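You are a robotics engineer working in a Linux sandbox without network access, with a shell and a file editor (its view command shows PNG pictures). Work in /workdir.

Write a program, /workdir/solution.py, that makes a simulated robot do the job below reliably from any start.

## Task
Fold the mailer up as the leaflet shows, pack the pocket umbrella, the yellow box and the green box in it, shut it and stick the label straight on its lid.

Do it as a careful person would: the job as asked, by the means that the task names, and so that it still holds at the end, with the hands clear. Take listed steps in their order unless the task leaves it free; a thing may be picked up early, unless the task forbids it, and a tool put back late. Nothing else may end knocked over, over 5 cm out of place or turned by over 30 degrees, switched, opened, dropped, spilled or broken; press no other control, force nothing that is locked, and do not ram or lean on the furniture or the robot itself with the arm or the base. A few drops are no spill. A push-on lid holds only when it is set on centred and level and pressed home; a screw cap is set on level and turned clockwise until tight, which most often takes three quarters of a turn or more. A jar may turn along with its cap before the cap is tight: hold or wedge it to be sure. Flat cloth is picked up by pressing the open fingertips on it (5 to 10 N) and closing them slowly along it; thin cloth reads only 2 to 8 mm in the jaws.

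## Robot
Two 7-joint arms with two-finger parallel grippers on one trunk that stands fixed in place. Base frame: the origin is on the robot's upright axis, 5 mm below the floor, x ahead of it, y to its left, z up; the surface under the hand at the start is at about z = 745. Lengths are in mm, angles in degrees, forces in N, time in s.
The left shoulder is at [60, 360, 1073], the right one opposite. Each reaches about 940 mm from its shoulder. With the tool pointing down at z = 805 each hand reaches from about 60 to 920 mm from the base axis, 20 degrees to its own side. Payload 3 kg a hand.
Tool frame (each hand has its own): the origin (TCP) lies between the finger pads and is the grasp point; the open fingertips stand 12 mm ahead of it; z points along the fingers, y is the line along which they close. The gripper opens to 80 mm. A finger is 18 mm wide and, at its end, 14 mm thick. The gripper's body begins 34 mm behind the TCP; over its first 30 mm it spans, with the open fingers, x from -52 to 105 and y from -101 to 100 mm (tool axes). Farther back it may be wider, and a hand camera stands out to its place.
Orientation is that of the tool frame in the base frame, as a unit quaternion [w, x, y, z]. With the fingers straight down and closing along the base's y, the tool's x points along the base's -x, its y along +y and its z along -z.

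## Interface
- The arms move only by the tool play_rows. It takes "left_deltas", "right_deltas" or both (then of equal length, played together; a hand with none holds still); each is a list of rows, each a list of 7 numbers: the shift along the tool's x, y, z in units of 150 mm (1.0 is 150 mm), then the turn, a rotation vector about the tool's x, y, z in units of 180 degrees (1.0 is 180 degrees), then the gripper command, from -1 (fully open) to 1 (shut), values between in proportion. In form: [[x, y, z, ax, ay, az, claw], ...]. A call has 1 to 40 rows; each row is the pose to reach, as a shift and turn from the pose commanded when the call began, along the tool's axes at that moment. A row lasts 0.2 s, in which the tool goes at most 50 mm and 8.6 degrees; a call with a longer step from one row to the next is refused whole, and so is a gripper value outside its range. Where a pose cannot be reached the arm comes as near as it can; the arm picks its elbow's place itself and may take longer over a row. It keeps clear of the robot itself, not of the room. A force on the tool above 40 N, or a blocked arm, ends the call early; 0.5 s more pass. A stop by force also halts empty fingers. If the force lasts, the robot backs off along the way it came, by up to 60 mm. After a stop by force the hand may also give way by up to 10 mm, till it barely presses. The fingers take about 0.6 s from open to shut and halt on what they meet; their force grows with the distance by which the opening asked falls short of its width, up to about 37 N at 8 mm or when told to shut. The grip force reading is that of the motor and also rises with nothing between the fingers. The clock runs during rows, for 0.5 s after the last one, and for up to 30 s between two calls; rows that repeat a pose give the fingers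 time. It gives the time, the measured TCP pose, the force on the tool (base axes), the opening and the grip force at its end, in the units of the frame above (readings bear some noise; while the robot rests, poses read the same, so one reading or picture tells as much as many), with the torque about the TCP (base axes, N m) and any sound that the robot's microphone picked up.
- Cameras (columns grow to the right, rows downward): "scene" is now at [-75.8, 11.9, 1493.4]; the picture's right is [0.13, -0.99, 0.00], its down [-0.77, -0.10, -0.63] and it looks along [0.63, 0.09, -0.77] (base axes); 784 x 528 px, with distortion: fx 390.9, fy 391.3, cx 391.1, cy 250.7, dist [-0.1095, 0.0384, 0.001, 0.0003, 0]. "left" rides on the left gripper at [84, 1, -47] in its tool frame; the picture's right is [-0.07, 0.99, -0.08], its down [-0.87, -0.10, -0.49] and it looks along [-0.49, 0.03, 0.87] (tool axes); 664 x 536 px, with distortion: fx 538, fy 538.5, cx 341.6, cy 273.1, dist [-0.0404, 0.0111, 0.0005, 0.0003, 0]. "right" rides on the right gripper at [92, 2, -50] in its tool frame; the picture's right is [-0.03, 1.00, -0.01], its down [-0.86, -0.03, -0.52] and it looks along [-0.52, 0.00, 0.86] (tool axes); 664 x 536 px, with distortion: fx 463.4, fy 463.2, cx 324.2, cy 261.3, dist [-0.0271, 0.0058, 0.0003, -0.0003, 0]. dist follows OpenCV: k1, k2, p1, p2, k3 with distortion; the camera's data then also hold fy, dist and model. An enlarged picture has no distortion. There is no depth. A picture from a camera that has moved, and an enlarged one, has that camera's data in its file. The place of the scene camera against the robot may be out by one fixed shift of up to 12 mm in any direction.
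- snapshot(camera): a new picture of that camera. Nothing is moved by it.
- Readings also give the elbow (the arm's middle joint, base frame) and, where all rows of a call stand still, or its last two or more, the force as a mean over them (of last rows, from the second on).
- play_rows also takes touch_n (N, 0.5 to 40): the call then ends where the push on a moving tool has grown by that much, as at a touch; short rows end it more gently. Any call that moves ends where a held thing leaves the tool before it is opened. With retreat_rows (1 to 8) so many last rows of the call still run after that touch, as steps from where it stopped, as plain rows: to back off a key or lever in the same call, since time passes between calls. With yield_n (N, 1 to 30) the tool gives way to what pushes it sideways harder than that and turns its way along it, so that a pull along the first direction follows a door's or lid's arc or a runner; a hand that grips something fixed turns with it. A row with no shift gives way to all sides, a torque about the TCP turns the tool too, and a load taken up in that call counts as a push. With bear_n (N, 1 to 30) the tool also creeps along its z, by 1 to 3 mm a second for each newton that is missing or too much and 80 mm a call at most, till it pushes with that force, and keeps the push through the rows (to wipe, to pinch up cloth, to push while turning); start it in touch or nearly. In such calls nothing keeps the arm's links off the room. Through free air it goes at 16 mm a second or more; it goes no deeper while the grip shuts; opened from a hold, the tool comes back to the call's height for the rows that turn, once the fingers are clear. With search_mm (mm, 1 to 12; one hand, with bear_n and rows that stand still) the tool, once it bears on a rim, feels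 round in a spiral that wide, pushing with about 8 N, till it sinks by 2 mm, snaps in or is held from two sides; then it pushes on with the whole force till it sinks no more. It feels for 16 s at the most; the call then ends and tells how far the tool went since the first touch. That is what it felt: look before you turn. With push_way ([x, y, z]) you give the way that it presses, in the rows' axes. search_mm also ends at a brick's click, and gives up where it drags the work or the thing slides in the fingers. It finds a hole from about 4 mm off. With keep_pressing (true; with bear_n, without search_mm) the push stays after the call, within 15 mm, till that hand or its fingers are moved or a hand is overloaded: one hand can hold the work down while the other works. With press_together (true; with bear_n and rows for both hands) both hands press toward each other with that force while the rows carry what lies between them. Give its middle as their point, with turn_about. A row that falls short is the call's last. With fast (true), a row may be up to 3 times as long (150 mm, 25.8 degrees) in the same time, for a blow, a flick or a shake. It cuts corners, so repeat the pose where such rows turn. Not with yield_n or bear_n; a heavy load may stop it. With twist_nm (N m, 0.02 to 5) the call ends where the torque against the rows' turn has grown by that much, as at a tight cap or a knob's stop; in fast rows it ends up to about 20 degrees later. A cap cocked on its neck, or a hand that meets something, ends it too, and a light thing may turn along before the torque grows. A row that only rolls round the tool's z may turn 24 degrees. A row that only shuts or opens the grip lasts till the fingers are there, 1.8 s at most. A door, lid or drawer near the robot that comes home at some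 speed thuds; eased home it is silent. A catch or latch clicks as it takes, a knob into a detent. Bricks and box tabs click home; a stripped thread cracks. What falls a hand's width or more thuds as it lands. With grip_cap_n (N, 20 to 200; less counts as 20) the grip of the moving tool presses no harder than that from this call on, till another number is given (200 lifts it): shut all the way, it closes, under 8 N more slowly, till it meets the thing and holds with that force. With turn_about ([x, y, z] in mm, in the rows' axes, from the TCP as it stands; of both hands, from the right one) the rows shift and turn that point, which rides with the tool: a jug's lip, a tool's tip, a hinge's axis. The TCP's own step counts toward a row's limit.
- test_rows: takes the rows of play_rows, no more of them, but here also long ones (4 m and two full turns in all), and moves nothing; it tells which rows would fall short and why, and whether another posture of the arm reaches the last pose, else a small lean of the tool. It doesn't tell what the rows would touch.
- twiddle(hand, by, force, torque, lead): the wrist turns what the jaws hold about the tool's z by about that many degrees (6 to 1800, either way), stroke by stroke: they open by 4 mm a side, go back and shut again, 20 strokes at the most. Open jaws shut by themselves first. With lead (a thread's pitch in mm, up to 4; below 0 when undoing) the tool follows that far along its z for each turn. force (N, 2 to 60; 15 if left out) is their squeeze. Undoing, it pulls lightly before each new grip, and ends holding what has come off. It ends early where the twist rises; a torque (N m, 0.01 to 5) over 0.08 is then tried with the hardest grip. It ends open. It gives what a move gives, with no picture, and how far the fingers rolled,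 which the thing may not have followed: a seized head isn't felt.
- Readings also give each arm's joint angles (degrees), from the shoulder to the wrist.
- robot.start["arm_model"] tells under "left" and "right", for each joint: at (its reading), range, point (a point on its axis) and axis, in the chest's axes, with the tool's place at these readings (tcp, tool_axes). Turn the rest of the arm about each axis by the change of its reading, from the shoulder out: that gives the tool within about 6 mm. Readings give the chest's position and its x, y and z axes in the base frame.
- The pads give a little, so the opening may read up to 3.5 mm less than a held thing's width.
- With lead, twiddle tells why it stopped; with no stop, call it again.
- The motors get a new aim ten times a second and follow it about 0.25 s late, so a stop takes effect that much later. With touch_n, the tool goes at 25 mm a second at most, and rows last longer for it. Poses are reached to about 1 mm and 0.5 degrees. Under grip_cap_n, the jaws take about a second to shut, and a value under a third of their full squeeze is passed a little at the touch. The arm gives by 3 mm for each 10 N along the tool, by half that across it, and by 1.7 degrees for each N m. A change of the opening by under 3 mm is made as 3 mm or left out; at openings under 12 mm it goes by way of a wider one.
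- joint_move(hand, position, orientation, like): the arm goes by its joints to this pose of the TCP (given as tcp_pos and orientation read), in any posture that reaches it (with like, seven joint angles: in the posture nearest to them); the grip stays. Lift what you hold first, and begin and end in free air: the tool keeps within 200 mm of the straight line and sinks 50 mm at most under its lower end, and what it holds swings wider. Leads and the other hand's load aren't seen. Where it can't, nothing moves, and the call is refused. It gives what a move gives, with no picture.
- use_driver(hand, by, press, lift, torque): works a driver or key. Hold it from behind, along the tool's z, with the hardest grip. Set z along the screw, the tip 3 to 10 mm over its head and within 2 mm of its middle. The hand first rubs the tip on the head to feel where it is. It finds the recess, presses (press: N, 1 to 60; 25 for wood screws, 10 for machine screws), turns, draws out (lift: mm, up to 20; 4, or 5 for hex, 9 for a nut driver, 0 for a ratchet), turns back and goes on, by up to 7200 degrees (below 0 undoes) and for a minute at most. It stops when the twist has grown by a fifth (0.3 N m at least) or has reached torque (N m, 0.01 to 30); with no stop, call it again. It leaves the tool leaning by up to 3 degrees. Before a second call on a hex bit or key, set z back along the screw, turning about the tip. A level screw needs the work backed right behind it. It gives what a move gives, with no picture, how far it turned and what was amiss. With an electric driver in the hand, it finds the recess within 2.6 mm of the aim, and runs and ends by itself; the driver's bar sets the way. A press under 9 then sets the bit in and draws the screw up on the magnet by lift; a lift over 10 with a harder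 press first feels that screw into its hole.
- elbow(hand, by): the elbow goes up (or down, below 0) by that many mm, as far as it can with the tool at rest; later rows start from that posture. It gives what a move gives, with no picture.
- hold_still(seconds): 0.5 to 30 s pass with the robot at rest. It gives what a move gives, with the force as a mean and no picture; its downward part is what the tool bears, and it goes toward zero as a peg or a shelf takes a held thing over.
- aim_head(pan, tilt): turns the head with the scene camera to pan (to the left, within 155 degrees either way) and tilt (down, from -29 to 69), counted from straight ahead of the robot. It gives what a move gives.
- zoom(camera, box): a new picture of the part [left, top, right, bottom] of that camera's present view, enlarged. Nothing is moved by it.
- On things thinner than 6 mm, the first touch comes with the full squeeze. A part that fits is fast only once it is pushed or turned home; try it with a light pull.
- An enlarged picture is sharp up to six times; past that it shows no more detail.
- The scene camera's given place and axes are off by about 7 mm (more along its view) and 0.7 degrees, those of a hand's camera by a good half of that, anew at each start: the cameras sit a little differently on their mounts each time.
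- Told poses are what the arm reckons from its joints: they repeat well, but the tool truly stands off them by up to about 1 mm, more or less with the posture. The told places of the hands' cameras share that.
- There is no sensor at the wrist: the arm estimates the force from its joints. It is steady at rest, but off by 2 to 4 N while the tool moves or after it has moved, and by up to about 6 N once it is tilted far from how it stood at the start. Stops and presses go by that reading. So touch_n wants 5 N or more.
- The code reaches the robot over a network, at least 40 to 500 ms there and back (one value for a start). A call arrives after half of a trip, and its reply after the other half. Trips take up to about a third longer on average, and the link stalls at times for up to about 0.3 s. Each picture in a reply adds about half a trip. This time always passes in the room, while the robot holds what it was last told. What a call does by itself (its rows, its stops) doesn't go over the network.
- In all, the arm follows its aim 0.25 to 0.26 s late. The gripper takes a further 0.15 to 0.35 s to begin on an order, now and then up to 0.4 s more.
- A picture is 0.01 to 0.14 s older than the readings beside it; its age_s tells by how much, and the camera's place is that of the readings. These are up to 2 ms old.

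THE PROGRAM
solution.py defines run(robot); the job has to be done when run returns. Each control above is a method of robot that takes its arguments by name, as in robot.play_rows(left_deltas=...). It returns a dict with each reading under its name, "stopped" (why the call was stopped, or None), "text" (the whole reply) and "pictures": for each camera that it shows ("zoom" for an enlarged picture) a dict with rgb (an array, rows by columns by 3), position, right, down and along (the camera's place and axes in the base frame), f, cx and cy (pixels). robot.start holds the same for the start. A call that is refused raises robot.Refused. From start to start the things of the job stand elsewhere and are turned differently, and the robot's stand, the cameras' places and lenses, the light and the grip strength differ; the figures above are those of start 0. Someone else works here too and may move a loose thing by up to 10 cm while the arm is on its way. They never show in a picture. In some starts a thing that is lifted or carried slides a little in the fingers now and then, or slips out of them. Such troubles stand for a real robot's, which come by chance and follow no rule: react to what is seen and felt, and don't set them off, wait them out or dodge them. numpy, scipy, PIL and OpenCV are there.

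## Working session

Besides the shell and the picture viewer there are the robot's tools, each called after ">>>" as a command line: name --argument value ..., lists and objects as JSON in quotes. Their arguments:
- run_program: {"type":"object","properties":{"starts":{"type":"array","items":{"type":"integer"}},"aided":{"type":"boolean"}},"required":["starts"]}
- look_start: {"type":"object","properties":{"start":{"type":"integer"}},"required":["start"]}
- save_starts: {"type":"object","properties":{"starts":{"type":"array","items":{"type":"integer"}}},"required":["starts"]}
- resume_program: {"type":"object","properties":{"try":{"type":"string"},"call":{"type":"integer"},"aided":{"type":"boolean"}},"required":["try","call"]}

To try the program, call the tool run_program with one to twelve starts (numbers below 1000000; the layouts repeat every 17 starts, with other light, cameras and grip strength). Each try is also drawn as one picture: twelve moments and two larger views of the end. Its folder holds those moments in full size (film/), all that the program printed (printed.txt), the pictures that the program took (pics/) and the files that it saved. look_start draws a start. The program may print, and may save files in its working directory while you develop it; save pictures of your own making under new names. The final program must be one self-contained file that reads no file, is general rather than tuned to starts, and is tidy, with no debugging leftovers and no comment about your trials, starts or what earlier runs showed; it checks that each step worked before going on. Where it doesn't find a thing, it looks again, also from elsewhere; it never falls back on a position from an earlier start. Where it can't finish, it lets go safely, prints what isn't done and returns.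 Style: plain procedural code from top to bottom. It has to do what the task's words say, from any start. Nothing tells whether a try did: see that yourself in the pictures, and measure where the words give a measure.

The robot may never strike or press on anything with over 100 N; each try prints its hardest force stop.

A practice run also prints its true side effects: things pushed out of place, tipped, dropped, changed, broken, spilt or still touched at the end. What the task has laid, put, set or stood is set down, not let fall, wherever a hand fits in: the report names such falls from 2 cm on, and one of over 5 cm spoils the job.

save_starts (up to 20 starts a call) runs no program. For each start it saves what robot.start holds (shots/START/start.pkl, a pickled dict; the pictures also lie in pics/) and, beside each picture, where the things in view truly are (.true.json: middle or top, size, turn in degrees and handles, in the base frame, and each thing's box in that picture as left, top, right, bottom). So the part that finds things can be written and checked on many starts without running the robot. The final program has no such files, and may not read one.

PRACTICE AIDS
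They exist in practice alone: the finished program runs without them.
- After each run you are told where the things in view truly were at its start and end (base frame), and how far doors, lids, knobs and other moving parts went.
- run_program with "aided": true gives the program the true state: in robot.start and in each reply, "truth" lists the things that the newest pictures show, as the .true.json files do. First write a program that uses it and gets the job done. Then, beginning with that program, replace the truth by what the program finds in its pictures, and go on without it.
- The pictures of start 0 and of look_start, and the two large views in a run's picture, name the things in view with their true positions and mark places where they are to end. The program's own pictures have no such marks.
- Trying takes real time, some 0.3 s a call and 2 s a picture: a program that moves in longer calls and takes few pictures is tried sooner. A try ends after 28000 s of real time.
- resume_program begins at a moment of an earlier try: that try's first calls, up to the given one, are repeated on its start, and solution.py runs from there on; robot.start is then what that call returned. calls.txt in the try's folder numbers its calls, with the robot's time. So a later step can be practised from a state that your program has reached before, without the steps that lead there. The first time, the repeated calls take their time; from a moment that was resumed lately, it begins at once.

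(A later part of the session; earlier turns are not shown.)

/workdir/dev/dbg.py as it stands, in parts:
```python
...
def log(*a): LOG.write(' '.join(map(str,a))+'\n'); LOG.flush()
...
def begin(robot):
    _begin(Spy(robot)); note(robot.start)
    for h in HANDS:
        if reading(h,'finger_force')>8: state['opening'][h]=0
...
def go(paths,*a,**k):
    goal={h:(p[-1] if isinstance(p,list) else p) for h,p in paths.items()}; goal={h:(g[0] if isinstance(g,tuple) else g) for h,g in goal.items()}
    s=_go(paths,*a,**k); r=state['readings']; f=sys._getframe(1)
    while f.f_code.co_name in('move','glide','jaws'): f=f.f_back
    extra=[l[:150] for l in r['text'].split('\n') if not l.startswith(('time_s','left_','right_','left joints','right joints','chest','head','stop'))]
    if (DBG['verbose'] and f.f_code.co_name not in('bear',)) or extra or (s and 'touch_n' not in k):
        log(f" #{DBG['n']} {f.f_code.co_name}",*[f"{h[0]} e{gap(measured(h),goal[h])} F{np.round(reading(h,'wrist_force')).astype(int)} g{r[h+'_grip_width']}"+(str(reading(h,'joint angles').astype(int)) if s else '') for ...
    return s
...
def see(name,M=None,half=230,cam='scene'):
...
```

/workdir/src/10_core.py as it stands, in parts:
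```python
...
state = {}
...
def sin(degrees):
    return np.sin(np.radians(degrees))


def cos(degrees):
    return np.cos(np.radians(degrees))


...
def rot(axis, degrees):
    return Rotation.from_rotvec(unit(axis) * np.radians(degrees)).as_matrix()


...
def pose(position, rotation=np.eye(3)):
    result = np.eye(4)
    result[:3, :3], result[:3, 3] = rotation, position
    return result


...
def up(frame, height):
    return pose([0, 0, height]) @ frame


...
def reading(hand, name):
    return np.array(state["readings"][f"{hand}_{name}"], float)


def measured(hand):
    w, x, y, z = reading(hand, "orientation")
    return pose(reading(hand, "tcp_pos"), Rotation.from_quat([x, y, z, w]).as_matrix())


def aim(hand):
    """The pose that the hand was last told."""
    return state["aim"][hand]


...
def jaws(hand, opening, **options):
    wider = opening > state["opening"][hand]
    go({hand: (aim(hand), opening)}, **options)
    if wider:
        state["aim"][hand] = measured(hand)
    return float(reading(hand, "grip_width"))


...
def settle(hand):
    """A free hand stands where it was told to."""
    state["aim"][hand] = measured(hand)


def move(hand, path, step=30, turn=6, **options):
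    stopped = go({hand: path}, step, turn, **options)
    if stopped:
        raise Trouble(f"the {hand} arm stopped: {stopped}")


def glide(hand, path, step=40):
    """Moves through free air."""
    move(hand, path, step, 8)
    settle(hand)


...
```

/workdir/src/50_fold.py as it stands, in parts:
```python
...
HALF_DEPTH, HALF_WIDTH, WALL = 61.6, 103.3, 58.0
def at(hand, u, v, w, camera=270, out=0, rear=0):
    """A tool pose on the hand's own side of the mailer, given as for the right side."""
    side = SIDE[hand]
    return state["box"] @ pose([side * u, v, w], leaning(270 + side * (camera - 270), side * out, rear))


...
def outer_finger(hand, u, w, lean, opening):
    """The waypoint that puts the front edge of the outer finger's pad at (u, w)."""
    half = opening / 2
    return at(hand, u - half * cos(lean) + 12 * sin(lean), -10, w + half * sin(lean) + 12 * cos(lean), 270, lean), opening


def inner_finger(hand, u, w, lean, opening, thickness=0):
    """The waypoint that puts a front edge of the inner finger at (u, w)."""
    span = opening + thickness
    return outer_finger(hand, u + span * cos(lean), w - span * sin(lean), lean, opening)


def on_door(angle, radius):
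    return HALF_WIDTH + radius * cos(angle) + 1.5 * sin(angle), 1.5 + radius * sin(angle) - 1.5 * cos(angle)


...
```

```bash
cd /workdir && dev/lg 037 && cat runs/037*/calls.txt | tail -25 && python3 dev/mont.py -r 037 -c 4 -w 390 '[0-9]*' && cat dev/mont.py
```

```text
/workdir/runs/037_start14
 #2 run r e[0.5 0.2] F[1 0 1] g2.8  
 #3 run l e[0.4 0.2] F[ 0  1 -2] g35.8  
 #4 hold_ears l e[0.8 0.2] F[2 0 0] g0.0  
 #5 hold_ears l e[9.9 2.2] F[ 0  0 22] g0.0  
#7 pic 01straddle f=91 beL=84 feL=86 feR=87 H1R=31 [([440.0, 91.0, 748.0], -85.0, 0)]
 #8 run r e[0.9 0.3] F[ 0 -1 -1] g23.8  
 #9 run r e[0.9 0.3] F[-2  0 -2] g23.8  
#10 pic 02free b=92 f=91 beL=84 feL=85 [([440.0, 91.0, 748.0], -85.0, 0)]
 #11 roll_side r e[0.6 0.2] F[-1 -4 -1] g46.1  
 #12 roll_side r e[0.4 0.3] F[ 0 -4 -1] g46.0  
#13 pic 03roll beL=84 feL=85 beR=89 feR=89 H3R=7 wR=-4 H1R=84 H2R=7 [([440.0, 91.0, 749.0], -85.0, 0)]
 #14 roll_side r e[1.3 0.3] F[ 1 -3  1] g48.7  
#15 pic 04roll b=92 f=91 beL=84 feL=86 feR=90 H3R=60 H1R=90 H2R=36 [([440.0, 91.0, 748.0], -85.0, 0)]
 #16 roll_side r e[0.8 0.1] F[0 0 1] g29.8  
#17 pic 05roll b=92 f=91 beL=84 feL=85 feR=90 H3R=117 H1R=90 H2R=36 [([440.0, 91.0, 748.0], -85.0, 0)]
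 #18 roll_side r e[1.6 0.4] F[ 0 -2  0] g14.6[ 75  31 -28 130  36  24  12] stopped in row 9 (right hand): the held thing left the tool; the commanded pose  
EXC Trouble('the right arm stopped: stopped in row 9 (right hand): the held thing left the tool; the commanded pose is now the measured one') [('run', 412), ('roll_side', 341), ('move', 192)]
59 128.5 s snapshot
60 128.9 s zoom
61 131.2 s play_rows
62 131.5 s zoom
63 132.9 s hold_still
64 134.6 s play_rows
65 137.6 s play_rows
66 138.8 s hold_still
67 140.0 s play_rows
68 141.3 s play_rows
69 143.9 s play_rows
70 150.0 s play_rows
71 150.3 s snapshot
72 150.7 s zoom
73 152.6 s play_rows
74 155.9 s play_rows
75 156.2 s zoom
76 158.4 s play_rows
77 162.4 s play_rows
78 162.7 s zoom
79 166.8 s play_rows
80 167.0 s zoom
81 170.1 s play_rows
82 170.4 s zoom
83 174.2 s play_rows
/workdir/runs/037_start14 5
#!/usr/bin/env python3
import sys,glob,os
from PIL import Image,ImageDraw
import numpy as np
# usage: mont.py [-r run] [-c cols] [-w width] names...
a=sys.argv[1:]; run=sorted(glob.glob('/workdir/runs/*'),key=os.path.getmtime)[-1]; cols=3; w=520
while a and a[0][0]=='-':
    if a[0]=='-r': run=sorted(glob.glob('/workdir/runs/'+a[1]+'*'))[0]
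    if a[0]=='-c': cols=int(a[1])
    if a[0]=='-w': w=int(a[1])
    a=a[2:]
fs=[f for n in a for f in sorted(glob.glob(n if n.startswith('/') else f'{run}/{n}.png'))]
ims=[Image.open(f).convert('RGB') for f in fs]; ims=[i.resize((w,int(i.height*w/i.width)),Image.LANCZOS) for i in ims]
h=max(i.height for i in ims); cols=min(cols,len(ims)); W=Image.new('RGB',(w*cols,h*((len(ims)+cols-1)//cols)))
for k,(i,f) in enumerate(zip(ims,fs)):
    x=np.asarray(i).astype(float); x=255*np.clip(x/np.percentile(x,99.5),0,1)**0.8; i=Image.fromarray(x.astype('uint8'))
    ImageDraw.Draw(i).text((4,4),os.path.basename(f)[:-4],fill=(255,255,0)); W.paste(i,(w*(k%cols),h*(k//cols)))
W.save('/workdir/pics/v.png'); print(run,len(fs))
```

View /workdir/pics/v.png

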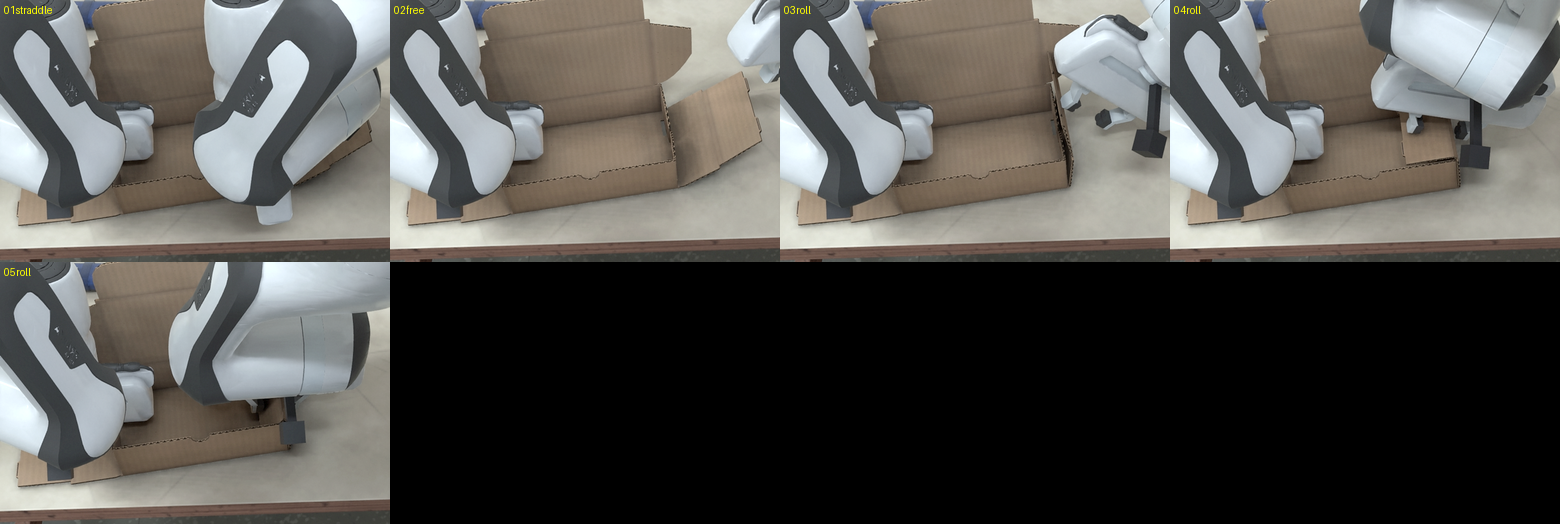

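```bash
cd /workdir && cat > dev/e17.py <<'EOF'
def run(robot):
    begin(robot)
    state['box']=M=pose([440,90,747],rot(Z,-85))
    state['opening']['right']=14
    go({'right':outer_finger('right',106,17,0,14)},5,1); see('a',M)
    jaws('right',0); see('shut',M)
    go({'right':up(aim('right'),-5)},2); see('down',M)
    jaws('right',30); see('open',M)
    glide('right',[up(aim('right'),80),at('right',230,-30,160,290,25)]); see('free',M); see('c',M@pose([100,0,-20]),90)
EOF
dev/mk e17
```

```text
(no output)
```

>>> resume_program --try "037_start14" --call 83 --aided true

```text
start 14: the program ran to its end; ended at 190 s after 13 calls; force stops 0; side effects: um box left front ear is still touched; um box left back ear is still touched; picture: runs/038_start14/film.png
truly, at the start (base frame, mm): mailer middle [429.0, -67.0, 748.0], turned -90.0 degrees; pocket umbrella middle [711.0, 260.0, 760.0], turned 83.0 degrees; mailer inside top [433.0, -67.0, 750.0], turned -90.0 degrees; yellow box middle [376.0, -401.0, 758.0], turned 104.0 degrees; green box middle [483.0, 343.0, 759.0], turned 50.0 degrees; label middle [503.0, -400.0, 822.0], turned -118.0 degrees; mailer right back ear middle [519.0, -194.0, 748.0], turned to 0.0 degrees (shut 90.0, open 0.0); label feeder middle [537.0, -418.0, 784.0], turned -118.0 degrees; mailer right inner wall middle [430.0, -264.0, 748.0], turned to 0.0 degrees (shut 90.0, open 0.0); mailer right wall top middle [430.0, -232.0, 748.0], turned to 0.0 degrees (shut 90.0, open 0.0); mailer right lid wing middle [610.0, -180.0, 748.0], turned to 0.0 degrees (shut 90.0, open 0.0); mailer right outer wall middle [430.0, -200.0, 748.0], turned to 0.0 degrees (shut 90.0, open 0.0); mailer back wall middle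 [520.0, -67.0, 748.0], turned to -0.0 degrees (shut 90.0, open 0.0); mailer right front ear middle [340.0, -195.0, 748.0], turned to -0.0 degrees (shut 90.0, open 0.0); mailer lid middle [609.0, -66.0, 748.0], turned to -0.0 degrees (shut 90.0, open 0.0); mailer left back ear middle [518.0, 60.0, 748.0], turned to 0.0 degrees (shut 90.0, open 0.0)
truly, at the end (base frame, mm): mailer middle [442.0, 79.0, 748.0], turned -85.0 degrees; pocket umbrella middle [711.0, 260.0, 760.0], turned 83.0 degrees; mailer inside top [446.0, 79.0, 750.0], turned -85.0 degrees; yellow box middle [376.0, -401.0, 758.0], turned 104.0 degrees; green box middle [485.0, 357.0, 759.0], turned 45.0 degrees; label middle [504.0, -401.0, 822.0], turned -118.0 degrees; mailer left wall top middle [426.0, 243.0, 749.0], turned to 0.9 degrees (shut 90.0, open 0.0); mailer left inner wall middle [423.0, 275.0, 750.0], turned to 0.0 degrees (shut 90.0, open 0.0); mailer left outer wall middle [429.0, 211.0, 749.0], turned to 0.7 degrees (shut 90.0, open 0.0); mailer left back ear middle [470.0, 190.0, 778.0], turned to 71.7 degrees (shut 90.0, open 0.0); mailer left front ear middle [392.0, 183.0, 779.0], turned to 72.1 degrees (shut 90.0, open 0.0); mailer right wall top middle [455.0, -60.0, 797.0], turned to 31.5 degrees (shut 90.0, open 0.0); mailer left lid wing middle [505.0, 199.0, 867.0], turned to -1.4 degrees (shut 90.0, open 0.0); mailer right inner wall middle [453.0, -35.0, 812.0], turned to 72.0 degrees (shut 90.0, open 0.0); mailer right lid wing middle [527.0, -27.0, 867.0], turned to -1.4 degrees (shut 90.0, open 0.0); mailer right outer wall middle [453.0, -42.0, 771.0], turned to 51.9 degrees (shut 90.0, open 0.0)
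truly, parts that move: mailer right back ear turns from 90 (shut) to 0 (open) degrees: 0 at the start, 0 to 0 on the way, 0 at the end; mailer right inner wall turns from 90 (shut) to 0 (open) degrees: 0 at the start, 0 to 124.4 on the way, 72 at the end; mailer right wall top turns from 90 (shut) to 0 (open) degrees: 0 at the start, 0 to 58.2 on the way, 31.5 at the end; mailer right lid wing turns from 90 (shut) to 0 (open) degrees: 0 at the start, -1.4 to 0 on the way, -1.4 at the end; mailer right outer wall turns from 90 (shut) to 0 (open) degrees: 0 at the start, 0 to 90.5 on the way, 51.9 at the end; mailer back wall turns from 90 (shut) to 0 (open) degrees: -0 at the start, -0 to 92.2 on the way, 84.1 at the end; mailer right front ear turns from 90 (shut) to 0 (open) degrees: -0 at the start, -0 to 90 on the way, 83.9 at the end; mailer lid turns from 90 (shut) to 0 (open) degrees: -0 at the start, -0 to -0 on the way, -0 at the end
```

```bash
cd /workdir && dev/lg && python3 dev/mont.py -c 3 -w 500 '[0-9]*'
```

```text
/workdir/runs/038_start14
 #2 run r e[1.6 0.3] F[0 0 2] g14.2  
#4 pic 01a b=91 f=88 beL=84 feL=84 feR=90 H3R=124 H1R=90 H2R=48 [([441.0, 89.0, 748.0], -85.0, 0)]
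 #5 run r e[1.5 0.4] F[ 0 -4  3] g8.9  
#6 pic 02shut b=91 f=88 beL=84 feL=84 feR=90 H3R=122 H1R=90 H2R=57 [([441.0, 90.0, 748.0], -85.0, 0)]
 #7 run r e[5.9 0.2] F[-1 -5 14] g8.9  
#8 pic 03down b=91 f=88 beL=84 feL=84 feR=90 H3R=121 H1R=90 H2R=58 [([441.0, 90.0, 748.0], -85.0, 0)]
 #10 run r e[6.4 0.4] F[1 0 0] g30.1[ 75  31 -28 130  35  25  12] out of reach 
#11 pic 04open b=89 f=87 beL=84 feL=83 feR=90 H3R=114 H1R=89 H2R=51 [([441.0, 90.0, 748.0], -85.0, 0)]
 #13 run r e[7.2 0.2] F[-1 -2 -2] g29.9[ 62  -3 -34 153  48  28 -40] out of reach 
EXC Trouble('the right arm stopped: out of reach') [('run', 414), ('glide', 197), ('move', 192)]
/workdir/runs/038_start14 4
```

View /workdir/pics/v.png

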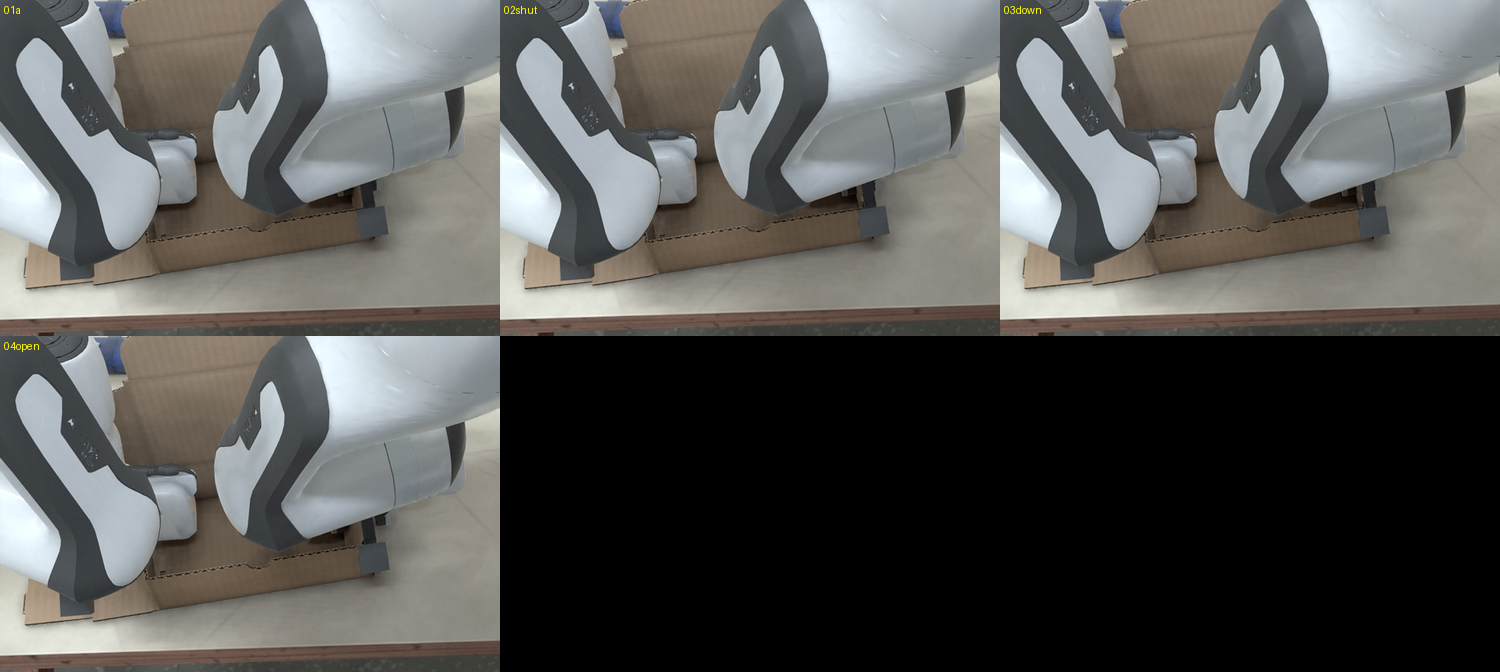

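```bash
cd /workdir && cat > dev/e17.py <<'EOF'
def run(robot):
    begin(robot)
    state['box']=M=pose([440,90,747],rot(Z,-85))
    state['opening']['right']=14
    go({'right':outer_finger('right',106,17,0,11)},5,1); see('a',M)
    for i in range(5):
        go({'right':up(aim('right'),-3)},2); see('down',M)
        if reading('right','wrist_force')[2]>28: break
    jaws('right',0); see('shut',M)
    jaws('right',30); see('open',M)
    go({'right':up(aim('right'),20)}); settle('right')
    jaws('right',60); see('open',M)
    glide('right',[up(aim('right'),80),at('right',230,-30,160,290,25)]); see('free',M); see('c',M@pose([100,0,-20]),90)
EOF
dev/mk e17
```

```text
(no output)
```

>>> resume_program --try "037_start14" --call 83 --aided true

```text
start 14: the program ran to its end; ended at 199 s after 24 calls; force stops 0; side effects: um box left front ear is still touched; um box left back ear is still touched; picture: runs/039_start14/film.png
truly, at the start (base frame, mm): mailer middle [429.0, -67.0, 748.0], turned -90.0 degrees; pocket umbrella middle [711.0, 260.0, 760.0], turned 83.0 degrees; mailer inside top [433.0, -67.0, 750.0], turned -90.0 degrees; yellow box middle [376.0, -401.0, 758.0], turned 104.0 degrees; green box middle [483.0, 343.0, 759.0], turned 50.0 degrees; label middle [503.0, -400.0, 822.0], turned -118.0 degrees; mailer right back ear middle [519.0, -194.0, 748.0], turned to 0.0 degrees (shut 90.0, open 0.0); label feeder middle [537.0, -418.0, 784.0], turned -118.0 degrees; mailer right inner wall middle [430.0, -264.0, 748.0], turned to 0.0 degrees (shut 90.0, open 0.0); mailer right wall top middle [430.0, -232.0, 748.0], turned to 0.0 degrees (shut 90.0, open 0.0); mailer right lid wing middle [610.0, -180.0, 748.0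], turned to 0.0 degrees (shut 90.0, open 0.0); mailer right outer wall middle [430.0, -200.0, 748.0], turned to 0.0 degrees (shut 90.0, open 0.0); mailer back wall middle [520.0, -67.0, 748.0], turned to -0.0 degrees (shut 90.0, open 0.0); mailer right front ear middle [340.0, -195.0, 748.0], turned to -0.0 degrees (shut 90.0, open 0.0); mailer lid middle [609.0, -66.0, 748.0], turned to -0.0 degrees (shut 90.0, open 0.0); mailer left back ear middle [518.0, 60.0, 748.0], turned to 0.0 degrees (shut 90.0, open 0.0)
truly, at the end (base frame, mm): mailer middle [442.0, 85.0, 748.0], turned -85.0 degrees; pocket umbrella middle [711.0, 260.0, 760.0], turned 83.0 degrees; mailer inside top [446.0, 86.0, 750.0], turned -85.0 degrees; yellow box middle [376.0, -401.0, 758.0], turned 104.0 degrees; green box middle [485.0, 357.0, 759.0], turned 45.0 degrees; label middle [504.0, -401.0, 822.0], turned -118.0 degrees; mailer left wall top middle [426.0, 249.0, 748.0], turned to 0.9 degrees (shut 90.0, open 0.0); mailer left inner wall middle [423.0, 281.0, 749.0], turned to 0.0 degrees (shut 90.0, open 0.0); mailer left outer wall middle [429.0, 217.0, 748.0], turned to 0.2 degrees (shut 90.0, open 0.0); mailer left back ear middle [469.0, 193.0, 778.0], turned to 80.8 degrees (shut 90.0, open 0.0); mailer left front ear middle [394.0, 186.0, 779.0], turned to 80.2 degrees (shut 90.0, open 0.0); mailer left lid wing middle [505.0, 205.0, 867.0], turned to -1.4 degrees (shut 90.0, open 0.0); mailer right wall top middle [455.0, -54.0, 797.0], turned to 33.7 degrees (shut 90.0, open 0.0); mailer right inner wall middle [453.0, -27.0, 812.0], turned to 71.8 degrees (shut 90.0, open 0.0); mailer right lid wing middle [527.0, -21.0, 867.0], turned to -1.4 degrees (shut 90.0, open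 0.0); mailer right outer wall middle [453.0, -36.0, 771.0], turned to 51.9 degrees (shut 90.0, open 0.0)
truly, parts that move: mailer right back ear turns from 90 (shut) to 0 (open) degrees: 0 at the start, 0 to 0 on the way, 0 at the end; mailer right inner wall turns from 90 (shut) to 0 (open) degrees: 0 at the start, 0 to 124.4 on the way, 71.8 at the end; mailer right wall top turns from 90 (shut) to 0 (open) degrees: 0 at the start, 0 to 60.1 on the way, 33.7 at the end; mailer right lid wing turns from 90 (shut) to 0 (open) degrees: 0 at the start, -1.4 to 0 on the way, -1.4 at the end; mailer right outer wall turns from 90 (shut) to 0 (open) degrees: 0 at the start, 0 to 90.5 on the way, 51.9 at the end; mailer back wall turns from 90 (shut) to 0 (open) degrees: -0 at the start, -0 to 90.7 on the way, 84.3 at the end; mailer right front ear turns from 90 (shut) to 0 (open) degrees: -0 at the start, -0 to 90 on the way, 83.9 at the end; mailer lid turns from 90 (shut) to 0 (open) degrees: -0 at the start, -0 to -0 on the way, -0 at the end
```

```bash
cd /workdir && dev/lg && python3 dev/mont.py -c 3 -w 500 '*free' '*c'
```

```text
/workdir/runs/039_start14
 #2 run r e[0.9 0.5] F[ 1 -2 -1] g8.9[ 75  31 -28 130  35  25  12] stopped in row 2 (right hand): the held thing left the tool; the commanded pose  
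#4 pic 01a b=91 f=88 beL=84 feL=83 feR=90 H3R=122 H1R=90 H2R=57 [([441.0, 89.0, 748.0], -85.0, 0)]
 #5 run r e[2.9 0.1] F[-2 -2  6] g8.9  
#6 pic 02down b=91 f=88 beL=84 feL=83 feR=90 H3R=122 H1R=90 H2R=58 [([441.0, 89.0, 748.0], -85.0, 0)]
 #7 run r e[5.9 0.2] F[-4 -5 14] g8.9  
#8 pic 03down b=91 f=88 beL=84 feL=83 feR=90 H3R=121 H1R=90 H2R=58 [([441.0, 89.0, 748.0], -85.0, 0)]
 #9 run r e[8.8 0.3] F[-6 -6 22] g8.9  
#10 pic 04down b=91 f=88 beL=84 feL=83 feR=90 H3R=120 H1R=90 H2R=59 [([441.0, 89.0, 748.0], -85.0, 0)]
 #11 run r e[11.7  0.5] F[-9 -8 30] g8.9  
#12 pic 05down b=91 f=88 beL=84 feL=83 feR=90 H3R=120 H1R=90 H2R=60 [([441.0, 89.0, 748.0], -85.0, 0)]
 #13 run r e[11.7  0.5] F[-8 -8 30] g9.0  
#14 pic 06shut b=91 f=88 beL=84 feL=83 feR=90 H3R=120 H1R=90 H2R=60 [([442.0, 89.0, 748.0], -85.0, 0)]
 #16 run r e[12.5  0.5] F[ 0 -1  1] g30.1[ 75  31 -28 130  36  24  12] out of reach 
#17 pic 07open b=86 f=85 beL=83 feL=82 feR=90 H3R=113 H1R=89 H2R=52 [([442.0, 89.0, 748.0], -85.0, 0)]
 #19 run r e[12.7  0.1] F[ 0  0 -2] g30.1[ 76  30 -29 131  34  25  12] out of reach 
 #20 run r e[0.5 0. ] F[ 0 -1 -2] g60.2  
#21 pic 08open b=85 f=84 beL=81 feL=80 feR=89 H3R=98 H1R=86 H2R=44 [([442.0, 85.0, 748.0], -85.0, 0)]
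 #22 run r e[1.1 0.2] F[ 0  0 -3] g60.1  
#23 pic 09free b=84 beL=81 feL=80 H3R=72 H1R=52 H2R=34 [([442.0, 85.0, 748.0], -85.0, 0)]
#24 pic 10c b=84 f=83 beL=81 feL=80 feR=84 H3R=72 H1R=52 H2R=34 [([442.0, 85.0, 748.0], -85.0, 0)]
/workdir/runs/039_start14 2
```

View /workdir/pics/v.png

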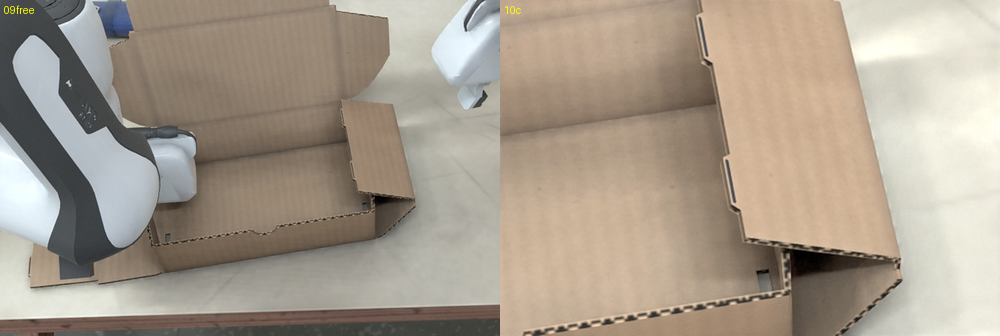

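```bash
cd /workdir && cat > dev/e17.py <<'EOF'
def run(robot):
    begin(robot)
    state['box']=M=pose([440,90,747],rot(Z,-85))
    state['opening']['right']=30
    go({'right':at('right',98,-10,31)},5,1); jaws('right',16); see('a',M)
    for i in range(8):
        go({'right':up(aim('right'),-3)},2); see('down',M); log(measured('right')[2,3]-747)
        if reading('right','wrist_force')[2]>28: break
    jaws('right',0); see('shut',M)
    go({'right':measured('right')})
    jaws('right',30); see('open',M)
    go({'right':up(aim('right'),20)}); settle('right')
    jaws('right',60); see('open',M)
    glide('right',[up(aim('right'),80),at('right',230,-30,160,290,25)]); see('free',M); see('c',M@pose([100,0,-20]),90)
EOF
dev/mk e17
```

```text
(no output)
```

>>> resume_program --try "037_start14" --call 82 --aided true

```text
start 14: the program ran to its end; ended at 197 s after 24 calls; force stops 0; side effects: um box left front ear is still touched; um box left back ear is still touched; picture: runs/040_start14/film.png
truly, at the start (base frame, mm): mailer middle [429.0, -67.0, 748.0], turned -90.0 degrees; pocket umbrella middle [711.0, 260.0, 760.0], turned 83.0 degrees; mailer inside top [433.0, -67.0, 750.0], turned -90.0 degrees; yellow box middle [376.0, -401.0, 758.0], turned 104.0 degrees; green box middle [483.0, 343.0, 759.0], turned 50.0 degrees; label middle [503.0, -400.0, 822.0], turned -118.0 degrees; mailer right back ear middle [519.0, -194.0, 748.0], turned to 0.0 degrees (shut 90.0, open 0.0); label feeder middle [537.0, -418.0, 784.0], turned -118.0 degrees; mailer right inner wall middle [430.0, -264.0, 748.0], turned to 0.0 degrees (shut 90.0, open 0.0); mailer right wall top middle [430.0, -232.0, 748.0], turned to 0.0 degrees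 (shut 90.0, open 0.0); mailer right lid wing middle [610.0, -180.0, 748.0], turned to 0.0 degrees (shut 90.0, open 0.0); mailer right outer wall middle [430.0, -200.0, 748.0], turned to 0.0 degrees (shut 90.0, open 0.0); mailer back wall middle [520.0, -67.0, 748.0], turned to -0.0 degrees (shut 90.0, open 0.0); mailer right front ear middle [340.0, -195.0, 748.0], turned to -0.0 degrees (shut 90.0, open 0.0); mailer lid middle [609.0, -66.0, 748.0], turned to -0.0 degrees (shut 90.0, open 0.0); mailer left back ear middle [518.0, 60.0, 748.0], turned to 0.0 degrees (shut 90.0, open 0.0)
truly, at the end (base frame, mm): mailer middle [441.0, 89.0, 748.0], turned -85.0 degrees; pocket umbrella middle [711.0, 260.0, 760.0], turned 83.0 degrees; mailer inside top [445.0, 89.0, 750.0], turned -85.0 degrees; yellow box middle [376.0, -401.0, 758.0], turned 104.0 degrees; green box middle [485.0, 357.0, 759.0], turned 45.0 degrees; label middle [504.0, -401.0, 822.0], turned -118.0 degrees; mailer left wall top middle [426.0, 253.0, 749.0], turned to 0.9 degrees (shut 90.0, open 0.0); mailer left outer wall middle [429.0, 221.0, 748.0], turned to 0.5 degrees (shut 90.0, open 0.0); mailer left inner wall middle [423.0, 285.0, 749.0], turned to 0.0 degrees (shut 90.0, open 0.0); mailer left back ear middle [465.0, 196.0, 775.0], turned to 80.3 degrees (shut 90.0, open 0.0); mailer left front ear middle [397.0, 189.0, 776.0], turned to 82.0 degrees (shut 90.0, open 0.0); mailer left lid wing middle [490.0, 208.0, 867.0], turned to -1.4 degrees (shut 90.0, open 0.0); mailer right wall top middle [454.0, -50.0, 798.0], turned to 28.5 degrees (shut 90.0, open 0.0); mailer right inner wall middle [451.0, -25.0, 813.0], turned to 75.4 degrees (shut 90.0, open 0.0); mailer right lid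 wing middle [511.0, -18.0, 868.0], turned to -1.5 degrees (shut 90.0, open 0.0); mailer back wall middle [501.0, 95.0, 778.0], turned to 91.7 degrees (shut 90.0, open 0.0)
truly, parts that move: mailer right back ear turns from 90 (shut) to 0 (open) degrees: 0 at the start, 0 to 0 on the way, 0 at the end; mailer right inner wall turns from 90 (shut) to 0 (open) degrees: 0 at the start, 0 to 129.2 on the way, 75.4 at the end; mailer right wall top turns from 90 (shut) to 0 (open) degrees: 0 at the start, 0 to 57.2 on the way, 28.5 at the end; mailer right lid wing turns from 90 (shut) to 0 (open) degrees: 0 at the start, -1.5 to 0 on the way, -1.5 at the end; mailer right outer wall turns from 90 (shut) to 0 (open) degrees: 0 at the start, 0 to 90.6 on the way, 51.5 at the end; mailer back wall turns from 90 (shut) to 0 (open) degrees: -0 at the start, -0 to 92.2 on the way, 91.7 at the end; mailer right front ear turns from 90 (shut) to 0 (open) degrees: -0 at the start, -0 to 90.1 on the way, 87.4 at the end; mailer lid turns from 90 (shut) to 0 (open) degrees: -0 at the start, -0 to -0 on the way, -0 at the end
```

```bash
cd /workdir && dev/lg && python3 dev/mont.py -c 3 -w 500 '*free' '*c'
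```

```text
/workdir/runs/040_start14
 #2 run r e[0.2 0.2] F[0 0 2] g29.8  
 #3 run r e[1.1 0.3] F[-1  1  1] g17.2  
#5 pic 01a b=92 f=91 beL=81 feL=83 feR=90 H3R=129 H1R=90 H2R=38 [([441.0, 89.0, 748.0], -85.0, 0)]
 #6 run r e[3.2 0.3] F[-3  0  9] g17.0  
#7 pic 02down b=92 f=91 beL=81 feL=83 feR=90 H3R=128 H1R=90 H2R=40 [([441.0, 89.0, 748.0], -85.0, 0)]
31.0
 #8 run r e[5.9 0.6] F[-3 -2 16] g17.0  
#9 pic 03down b=92 f=91 beL=81 feL=83 feR=90 H3R=128 H1R=90 H2R=40 [([441.0, 89.0, 748.0], -85.0, 0)]
30.799999999999955
 #10 run r e[8.9 0.6] F[-4 -4 22] g17.2  
#11 pic 04down b=92 f=91 beL=81 feL=83 feR=90 H3R=127 H1R=90 H2R=40 [([441.0, 89.0, 748.0], -85.0, 0)]
30.799999999999955
 #12 run r e[11.9  0.6] F[-6 -5 30] g17.2  
#13 pic 05down b=92 f=90 beL=81 feL=83 feR=90 H3R=127 H1R=90 H2R=41 [([441.0, 89.0, 748.0], -85.0, 0)]
30.799999999999955
 #14 run r e[11.4  0.5] F[ -6 -12  30] g10.3  
#15 pic 06shut b=92 f=91 beL=81 feL=83 feR=90 H3R=125 H1R=91 H2R=52 [([441.0, 89.0, 748.0], -85.0, 0)]
 #16 run r e[0.7 0.2] F[1 0 2] g8.9  
 #17 run r e[1.  0.1] F[ 1 -1  2] g30.0  
#18 pic 07open b=92 f=91 beL=81 feL=83 feR=90 H3R=113 H1R=90 H2R=54 [([441.0, 89.0, 748.0], -85.0, 0)]
 #19 run r e[0.9 0.2] F[ 2  1 -2] g30.2  
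 #20 run r e[0.7 0.2] F[ 1 -1 -1] g60.2  
#21 pic 08open b=92 f=90 beL=81 feL=82 feR=89 H3R=98 H1R=84 H2R=37 [([441.0, 89.0, 748.0], -85.0, 0)]
 #22 run r e[0.4 0.3] F[ 0 -1 -2] g60.2  
#23 pic 09free b=92 f=90 beL=80 feL=82 H3R=75 H1R=52 H2R=28 [([441.0, 89.0, 748.0], -85.0, 0)]
#24 pic 10c b=92 f=90 beL=80 feL=82 feR=87 H3R=75 H1R=52 H2R=28 [([441.0, 89.0, 748.0], -85.0, 0)]
/workdir/runs/040_start14 2
```

View /workdir/pics/v.png

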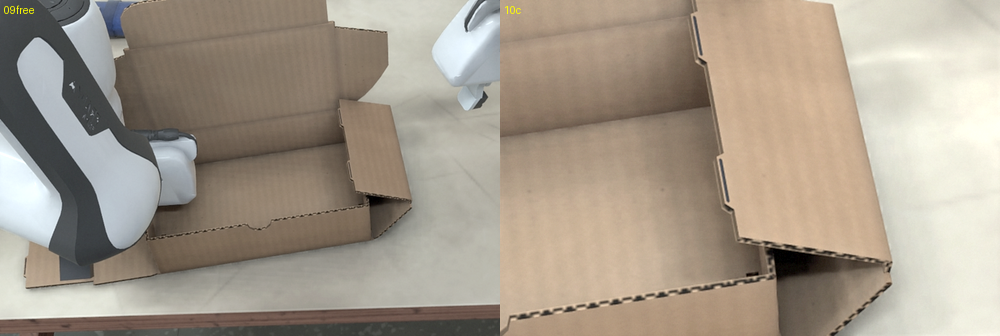

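```bash
cd /workdir && cat > dev/e17.py <<'EOF'
def on_top(angle, radius):
    return HALF_WIDTH - radius * sin(angle) + 1.5 * cos(angle), 1.5 + WALL + radius * cos(angle) + 1.5 * sin(angle)
def run(robot):
    begin(robot); hand='right'
    state['box']=M=box=pose([440,90,747],rot(Z,-85))
    move(hand, [inner_finger(hand, 190, 58, 38, 46, 12)]
         + [inner_finger(hand, *on_door(angle, radius), min(angle, 45), 46, 12) for angle, radius in ((40,102),(50,97),(60,92),(70,87),(80,82),(90,82))], 10)
    see('roll', box)
    move(hand, [inner_finger(hand, *on_top(a, 24), 45, 46, 12) for a in (15,30,45)], 4); see('roll', box)
    move(hand, [inner_finger(hand, *on_top(a, 14), 45, 46, 0) for a in (60,75,90,100)], 4); see('roll', box)
    move(hand, [inner_finger(hand, 75, 55, 40, 46, 0), inner_finger(hand, 66, 50, 25, 46, 0)], 5,3); see('roll', box)
    move(hand, [outer_finger(hand, 106, 30, 15, 40), outer_finger(hand, 106, 21, 8, 30)], 5, 2)
    see('roll', box)
    go({'right':at('right',98,-10,31)},5,1); see('a',M); jaws('right',16); see('a',M)
    jaws('right',0); see('shut',M)
    jaws('right',30); see('open',M)
    go({'right':up(aim('right'),20)}); settle('right')
    jaws('right',60); see('open',M)
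    glide('right',[up(aim('right'),80),at('right',230,-30,160,290,25)]); see('free',M); see('c',M@pose([100,0,-20]),90)
EOF
dev/mk e17
```

```text
(no output)
```

>>> resume_program --try "037_start14" --call 76 --aided true

```text
start 14: the program ran to its end; ended at 194 s after 26 calls; force stops 0; side effects: um box left front ear is still touched; um box left back ear is still touched; picture: runs/041_start14/film.png
truly, at the start (base frame, mm): mailer middle [429.0, -67.0, 748.0], turned -90.0 degrees; pocket umbrella middle [711.0, 260.0, 760.0], turned 83.0 degrees; mailer inside top [433.0, -67.0, 750.0], turned -90.0 degrees; yellow box middle [376.0, -401.0, 758.0], turned 104.0 degrees; green box middle [483.0, 343.0, 759.0], turned 50.0 degrees; label middle [503.0, -400.0, 822.0], turned -118.0 degrees; mailer right back ear middle [519.0, -194.0, 748.0], turned to 0.0 degrees (shut 90.0, open 0.0); label feeder middle [537.0, -418.0, 784.0], turned -118.0 degrees; mailer right inner wall middle [430.0, -264.0, 748.0], turned to 0.0 degrees (shut 90.0, open 0.0); mailer right wall top middle [430.0, -232.0, 748.0], turned to 0.0 degrees (shut 90.0, open 0.0); mailer right lid wing middle [610.0, -180.0, 748.0], turned to 0.0 degrees (shut 90.0, open 0.0); mailer right outer wall middle [430.0, -200.0, 748.0], turned to 0.0 degrees (shut 90.0, open 0.0); mailer back wall middle [520.0, -67.0, 748.0], turned to -0.0 degrees (shut 90.0, open 0.0); mailer right front ear middle [340.0, -195.0, 748.0], turned to -0.0 degrees (shut 90.0, open 0.0); mailer lid middle [609.0, -66.0, 748.0], turned to -0.0 degrees (shut 90.0, open 0.0); mailer left back ear middle [518.0, 60.0, 748.0], turned to 0.0 degrees (shut 90.0, open 0.0)
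truly, at the end (base frame, mm): mailer middle [441.0, 92.0, 748.0], turned -85.0 degrees; pocket umbrella middle [711.0, 260.0, 760.0], turned 83.0 degrees; mailer inside top [445.0, 92.0, 750.0], turned -85.0 degrees; yellow box middle [376.0, -401.0, 758.0], turned 104.0 degrees; green box middle [485.0, 359.0, 759.0], turned 44.0 degrees; label middle [504.0, -401.0, 822.0], turned -118.0 degrees; mailer left wall top middle [426.0, 256.0, 749.0], turned to 0.9 degrees (shut 90.0, open 0.0); mailer left outer wall middle [429.0, 224.0, 749.0], turned to 0.7 degrees (shut 90.0, open 0.0); mailer left inner wall middle [423.0, 288.0, 750.0], turned to 0.0 degrees (shut 90.0, open 0.0); mailer left back ear middle [465.0, 197.0, 775.0], turned to 84.5 degrees (shut 90.0, open 0.0); mailer left front ear middle [397.0, 190.0, 776.0], turned to 85.6 degrees (shut 90.0, open 0.0); mailer left lid wing middle [490.0, 210.0, 868.0], turned to -1.4 degrees (shut 90.0, open 0.0); mailer right wall top middle [454.0, -47.0, 797.0], turned to 40.1 degrees (shut 90.0, open 0.0); mailer right inner wall middle [451.0, -21.0, 813.0], turned to 62.3 degrees (shut 90.0, open 0.0); mailer right lid wing middle [511.0, -15.0, 868.0], turned to -1.5 degrees (shut 90.0, open 0.0); mailer back wall middle [501.0, 98.0, 777.0], turned to 91.6 degrees (shut 90.0, open 0.0)
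truly, parts that move: mailer right back ear turns from 90 (shut) to 0 (open) degrees: 0 at the start, 0 to 91.6 on the way, 89.3 at the end; mailer right inner wall turns from 90 (shut) to 0 (open) degrees: 0 at the start, 0 to 111.7 on the way, 62.3 at the end; mailer right wall top turns from 90 (shut) to 0 (open) degrees: 0 at the start, 0 to 70 on the way, 40.1 at the end; mailer right lid wing turns from 90 (shut) to 0 (open) degrees: 0 at the start, -5.8 to 0 on the way, -1.5 at the end; mailer right outer wall turns from 90 (shut) to 0 (open) degrees: 0 at the start, 0 to 90.5 on the way, 83.7 at the end; mailer back wall turns from 90 (shut) to 0 (open) degrees: -0 at the start, -0 to 92.2 on the way, 91.6 at the end; mailer right front ear turns from 90 (shut) to 0 (open) degrees: -0 at the start, -0 to 91.1 on the way, 89.2 at the end; mailer lid turns from 90 (shut) to 0 (open) degrees: -0 at the start, -0 to -0 on the way, -0 at the end
```

```bash
cd /workdir && dev/lg && python3 dev/mont.py -c 4 -w 390 '[0-9]*'
```

```text
/workdir/runs/041_start14
 #2 run r e[0.5 0.2] F[-2 -6 -1] g45.8  
#4 pic 01roll beL=84 feL=85 beR=90 feR=89 H3R=5 wR=-5 H1R=87 H2R=5 [([440.0, 91.0, 748.0], -85.0, 0)]
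 #5 run r e[2.1 0.1] F[-1 -8  2] g46.0  
#6 pic 02roll beL=84 feL=85 beR=90 feR=90 H3R=14 wR=-6 H1R=90 H2R=25 [([441.0, 91.0, 748.0], -85.0, 0)]
 #7 run r e[5.5 0.6] F[ -7 -11  14] g46.8  
#8 pic 03roll beL=84 feL=86 beR=91 feR=91 H3R=8 wR=-2 H1R=90 H2R=66 [([441.0, 92.0, 748.0], -85.0, 0)]
 #9 run r e[2.  0.4] F[-1 -3  2] g46.2  
#10 pic 04roll beL=84 feL=85 beR=90 feR=90 H3R=43 H1R=90 H2R=68 [([441.0, 92.0, 748.0], -85.0, 0)]
 #11 run r e[1.1 0.2] F[0 1 1] g28.6  
#12 pic 05roll f=90 beL=84 feL=85 beR=90 feR=90 H3R=85 H1R=90 H2R=69 [([441.0, 92.0, 748.0], -85.0, 0)]
 #13 run r e[0.4 0.2] F[0 0 0] g28.6  
#14 pic 06a f=90 beL=84 feL=85 beR=90 feR=90 H3R=96 H1R=90 H2R=70 [([441.0, 92.0, 748.0], -85.0, 0)]
 #15 run r e[0.1 0.2] F[ 1  1 -2] g15.8  
#16 pic 07a f=90 beL=84 feL=85 beR=90 feR=90 H3R=105 H1R=90 H2R=70 [([441.0, 92.0, 748.0], -85.0, 0)]
 #17 run r e[0.4 0.2] F[ 1  0 -2] g9.1  
#18 pic 08shut f=90 beL=85 feL=86 beR=90 feR=90 H3R=112 H1R=90 H2R=68 [([441.0, 92.0, 748.0], -85.0, 0)]
 #19 run r e[0.4 0.2] F[ 0  0 -1] g30.4  
#20 pic 09open f=90 beL=85 feL=86 beR=90 feR=90 H3R=101 H1R=89 H2R=65 [([441.0, 92.0, 748.0], -85.0, 0)]
 #21 run r e[0.4 0. ] F[ 0  1 -2] g30.4  
 #22 run r e[0.4 0.1] F[ 0 -1 -2] g60.4  
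#23 pic 10open beL=85 feL=86 beR=89 feR=89 H3R=81 H1R=84 H2R=52 [([441.0, 92.0, 748.0], -85.0, 0)]
 #24 run r e[0.7 0.4] F[ 0  0 -2] g60.4  
#25 pic 11free b=92 f=90 beL=84 feL=86 H3R=62 H2R=40 [([441.0, 92.0, 748.0], -85.0, 0)]
#26 pic 12c b=92 f=90 beL=84 feL=86 H3R=62 H2R=40 [([441.0, 92.0, 748.0], -85.0, 0)]
/workdir/runs/041_start14 12
```

View /workdir/pics/v.png

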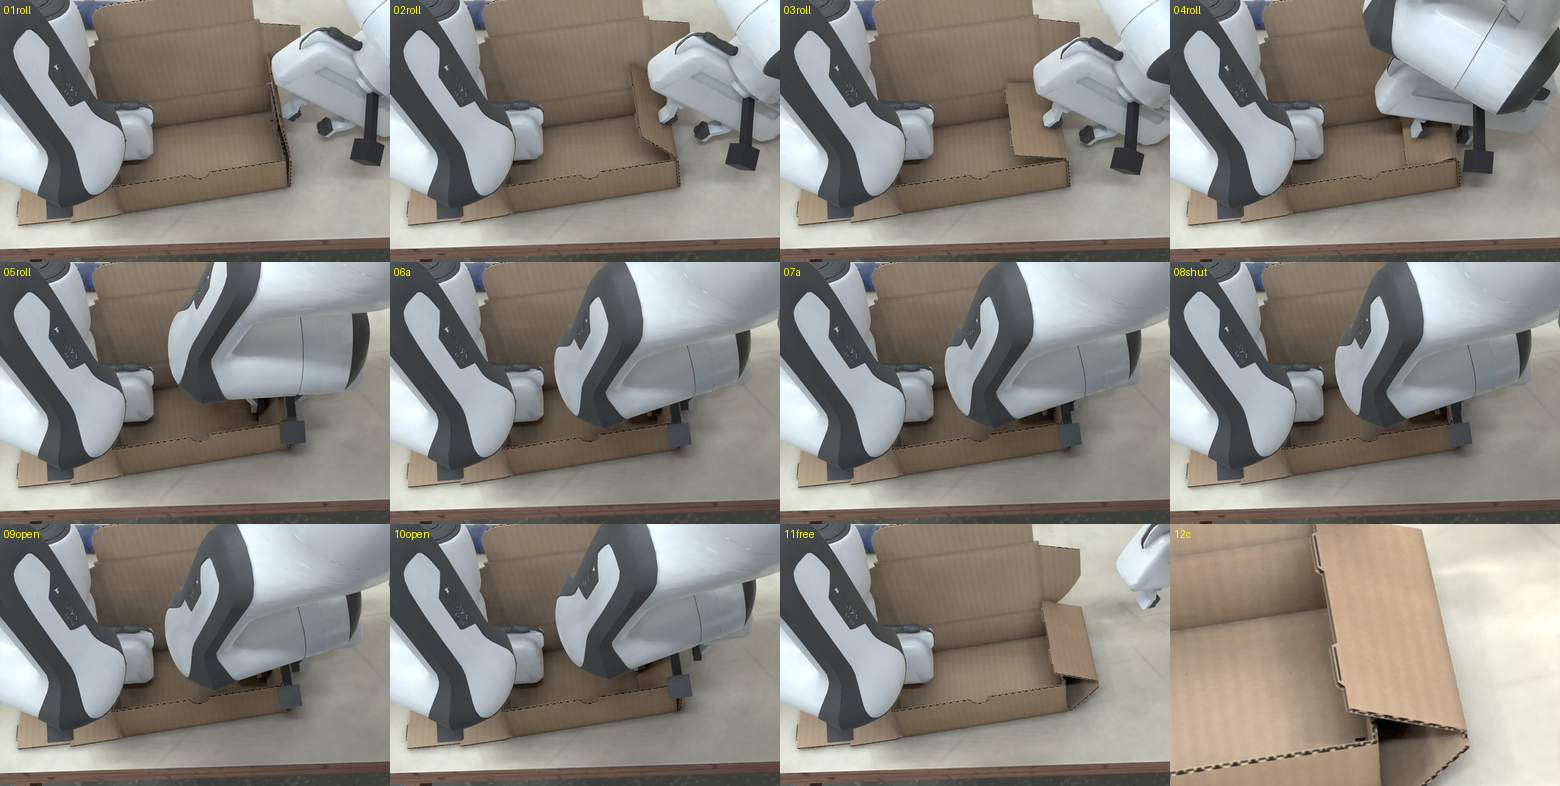

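```bash
cd /workdir && cat > dev/e17.py <<'EOF'
def on_top(angle, radius):
    return HALF_WIDTH - radius * sin(angle) + 1.5 * cos(angle), 1.5 + WALL + radius * cos(angle) + 1.5 * sin(angle)
def run(robot):
    begin(robot); hand='right'
    state['box']=M=box=pose([440,90,747],rot(Z,-85))
    move(hand, [inner_finger(hand, 190, 58, 38, 46, 12)]
         + [inner_finger(hand, *on_door(angle, radius), min(angle, 45), 46, 12) for angle, radius in ((40,102),(50,97),(60,92),(70,87),(80,82),(90,82))], 10)
    move(hand, [inner_finger(hand, *on_top(a, 24), 45, 46, 12) for a in (15,30,45)], 4)
    move(hand, [inner_finger(hand, *on_top(a, 16), 45, 46, 0) for a in (60,75,90,100)], 4); see('roll', box)
    for i in range(3): move(hand,up(aim(hand),-3),2); see('roll', box)
    move(hand, [inner_finger(hand, 78, 50, 40, 46, 0), inner_finger(hand, 68, 46, 25, 46, 0)], 5,3); see('roll', box)
    move(hand, [outer_finger(hand, 106, 30, 15, 40), outer_finger(hand, 106, 21, 8, 30)], 5, 2)
    see('roll', box)
    go({'right':at('right',98,-10,31)},5,1); see('a',M); jaws('right',16); see('a',M)
    jaws('right',0); see('shut',M)
    jaws('right',13); see('loose',M)
    for i in range(6):
        go({'right':up(aim('right'),-3)},2); see('down',M); log(measured('right')[2,3]-747)
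        if reading('right','wrist_force')[2]>26: break
    jaws('right',0); see('shut',M)
    go({'right':measured('right')})
    jaws('right',30); see('open',M)
    go({'right':up(aim('right'),20)}); settle('right')
    jaws('right',60); see('open',M)
    glide('right',[up(aim('right'),80),at('right',230,-30,160,290,25)]); see('free',M); see('c',M@pose([100,0,-20]),90)
EOF
dev/mk e17
```

```text
(no output)
```

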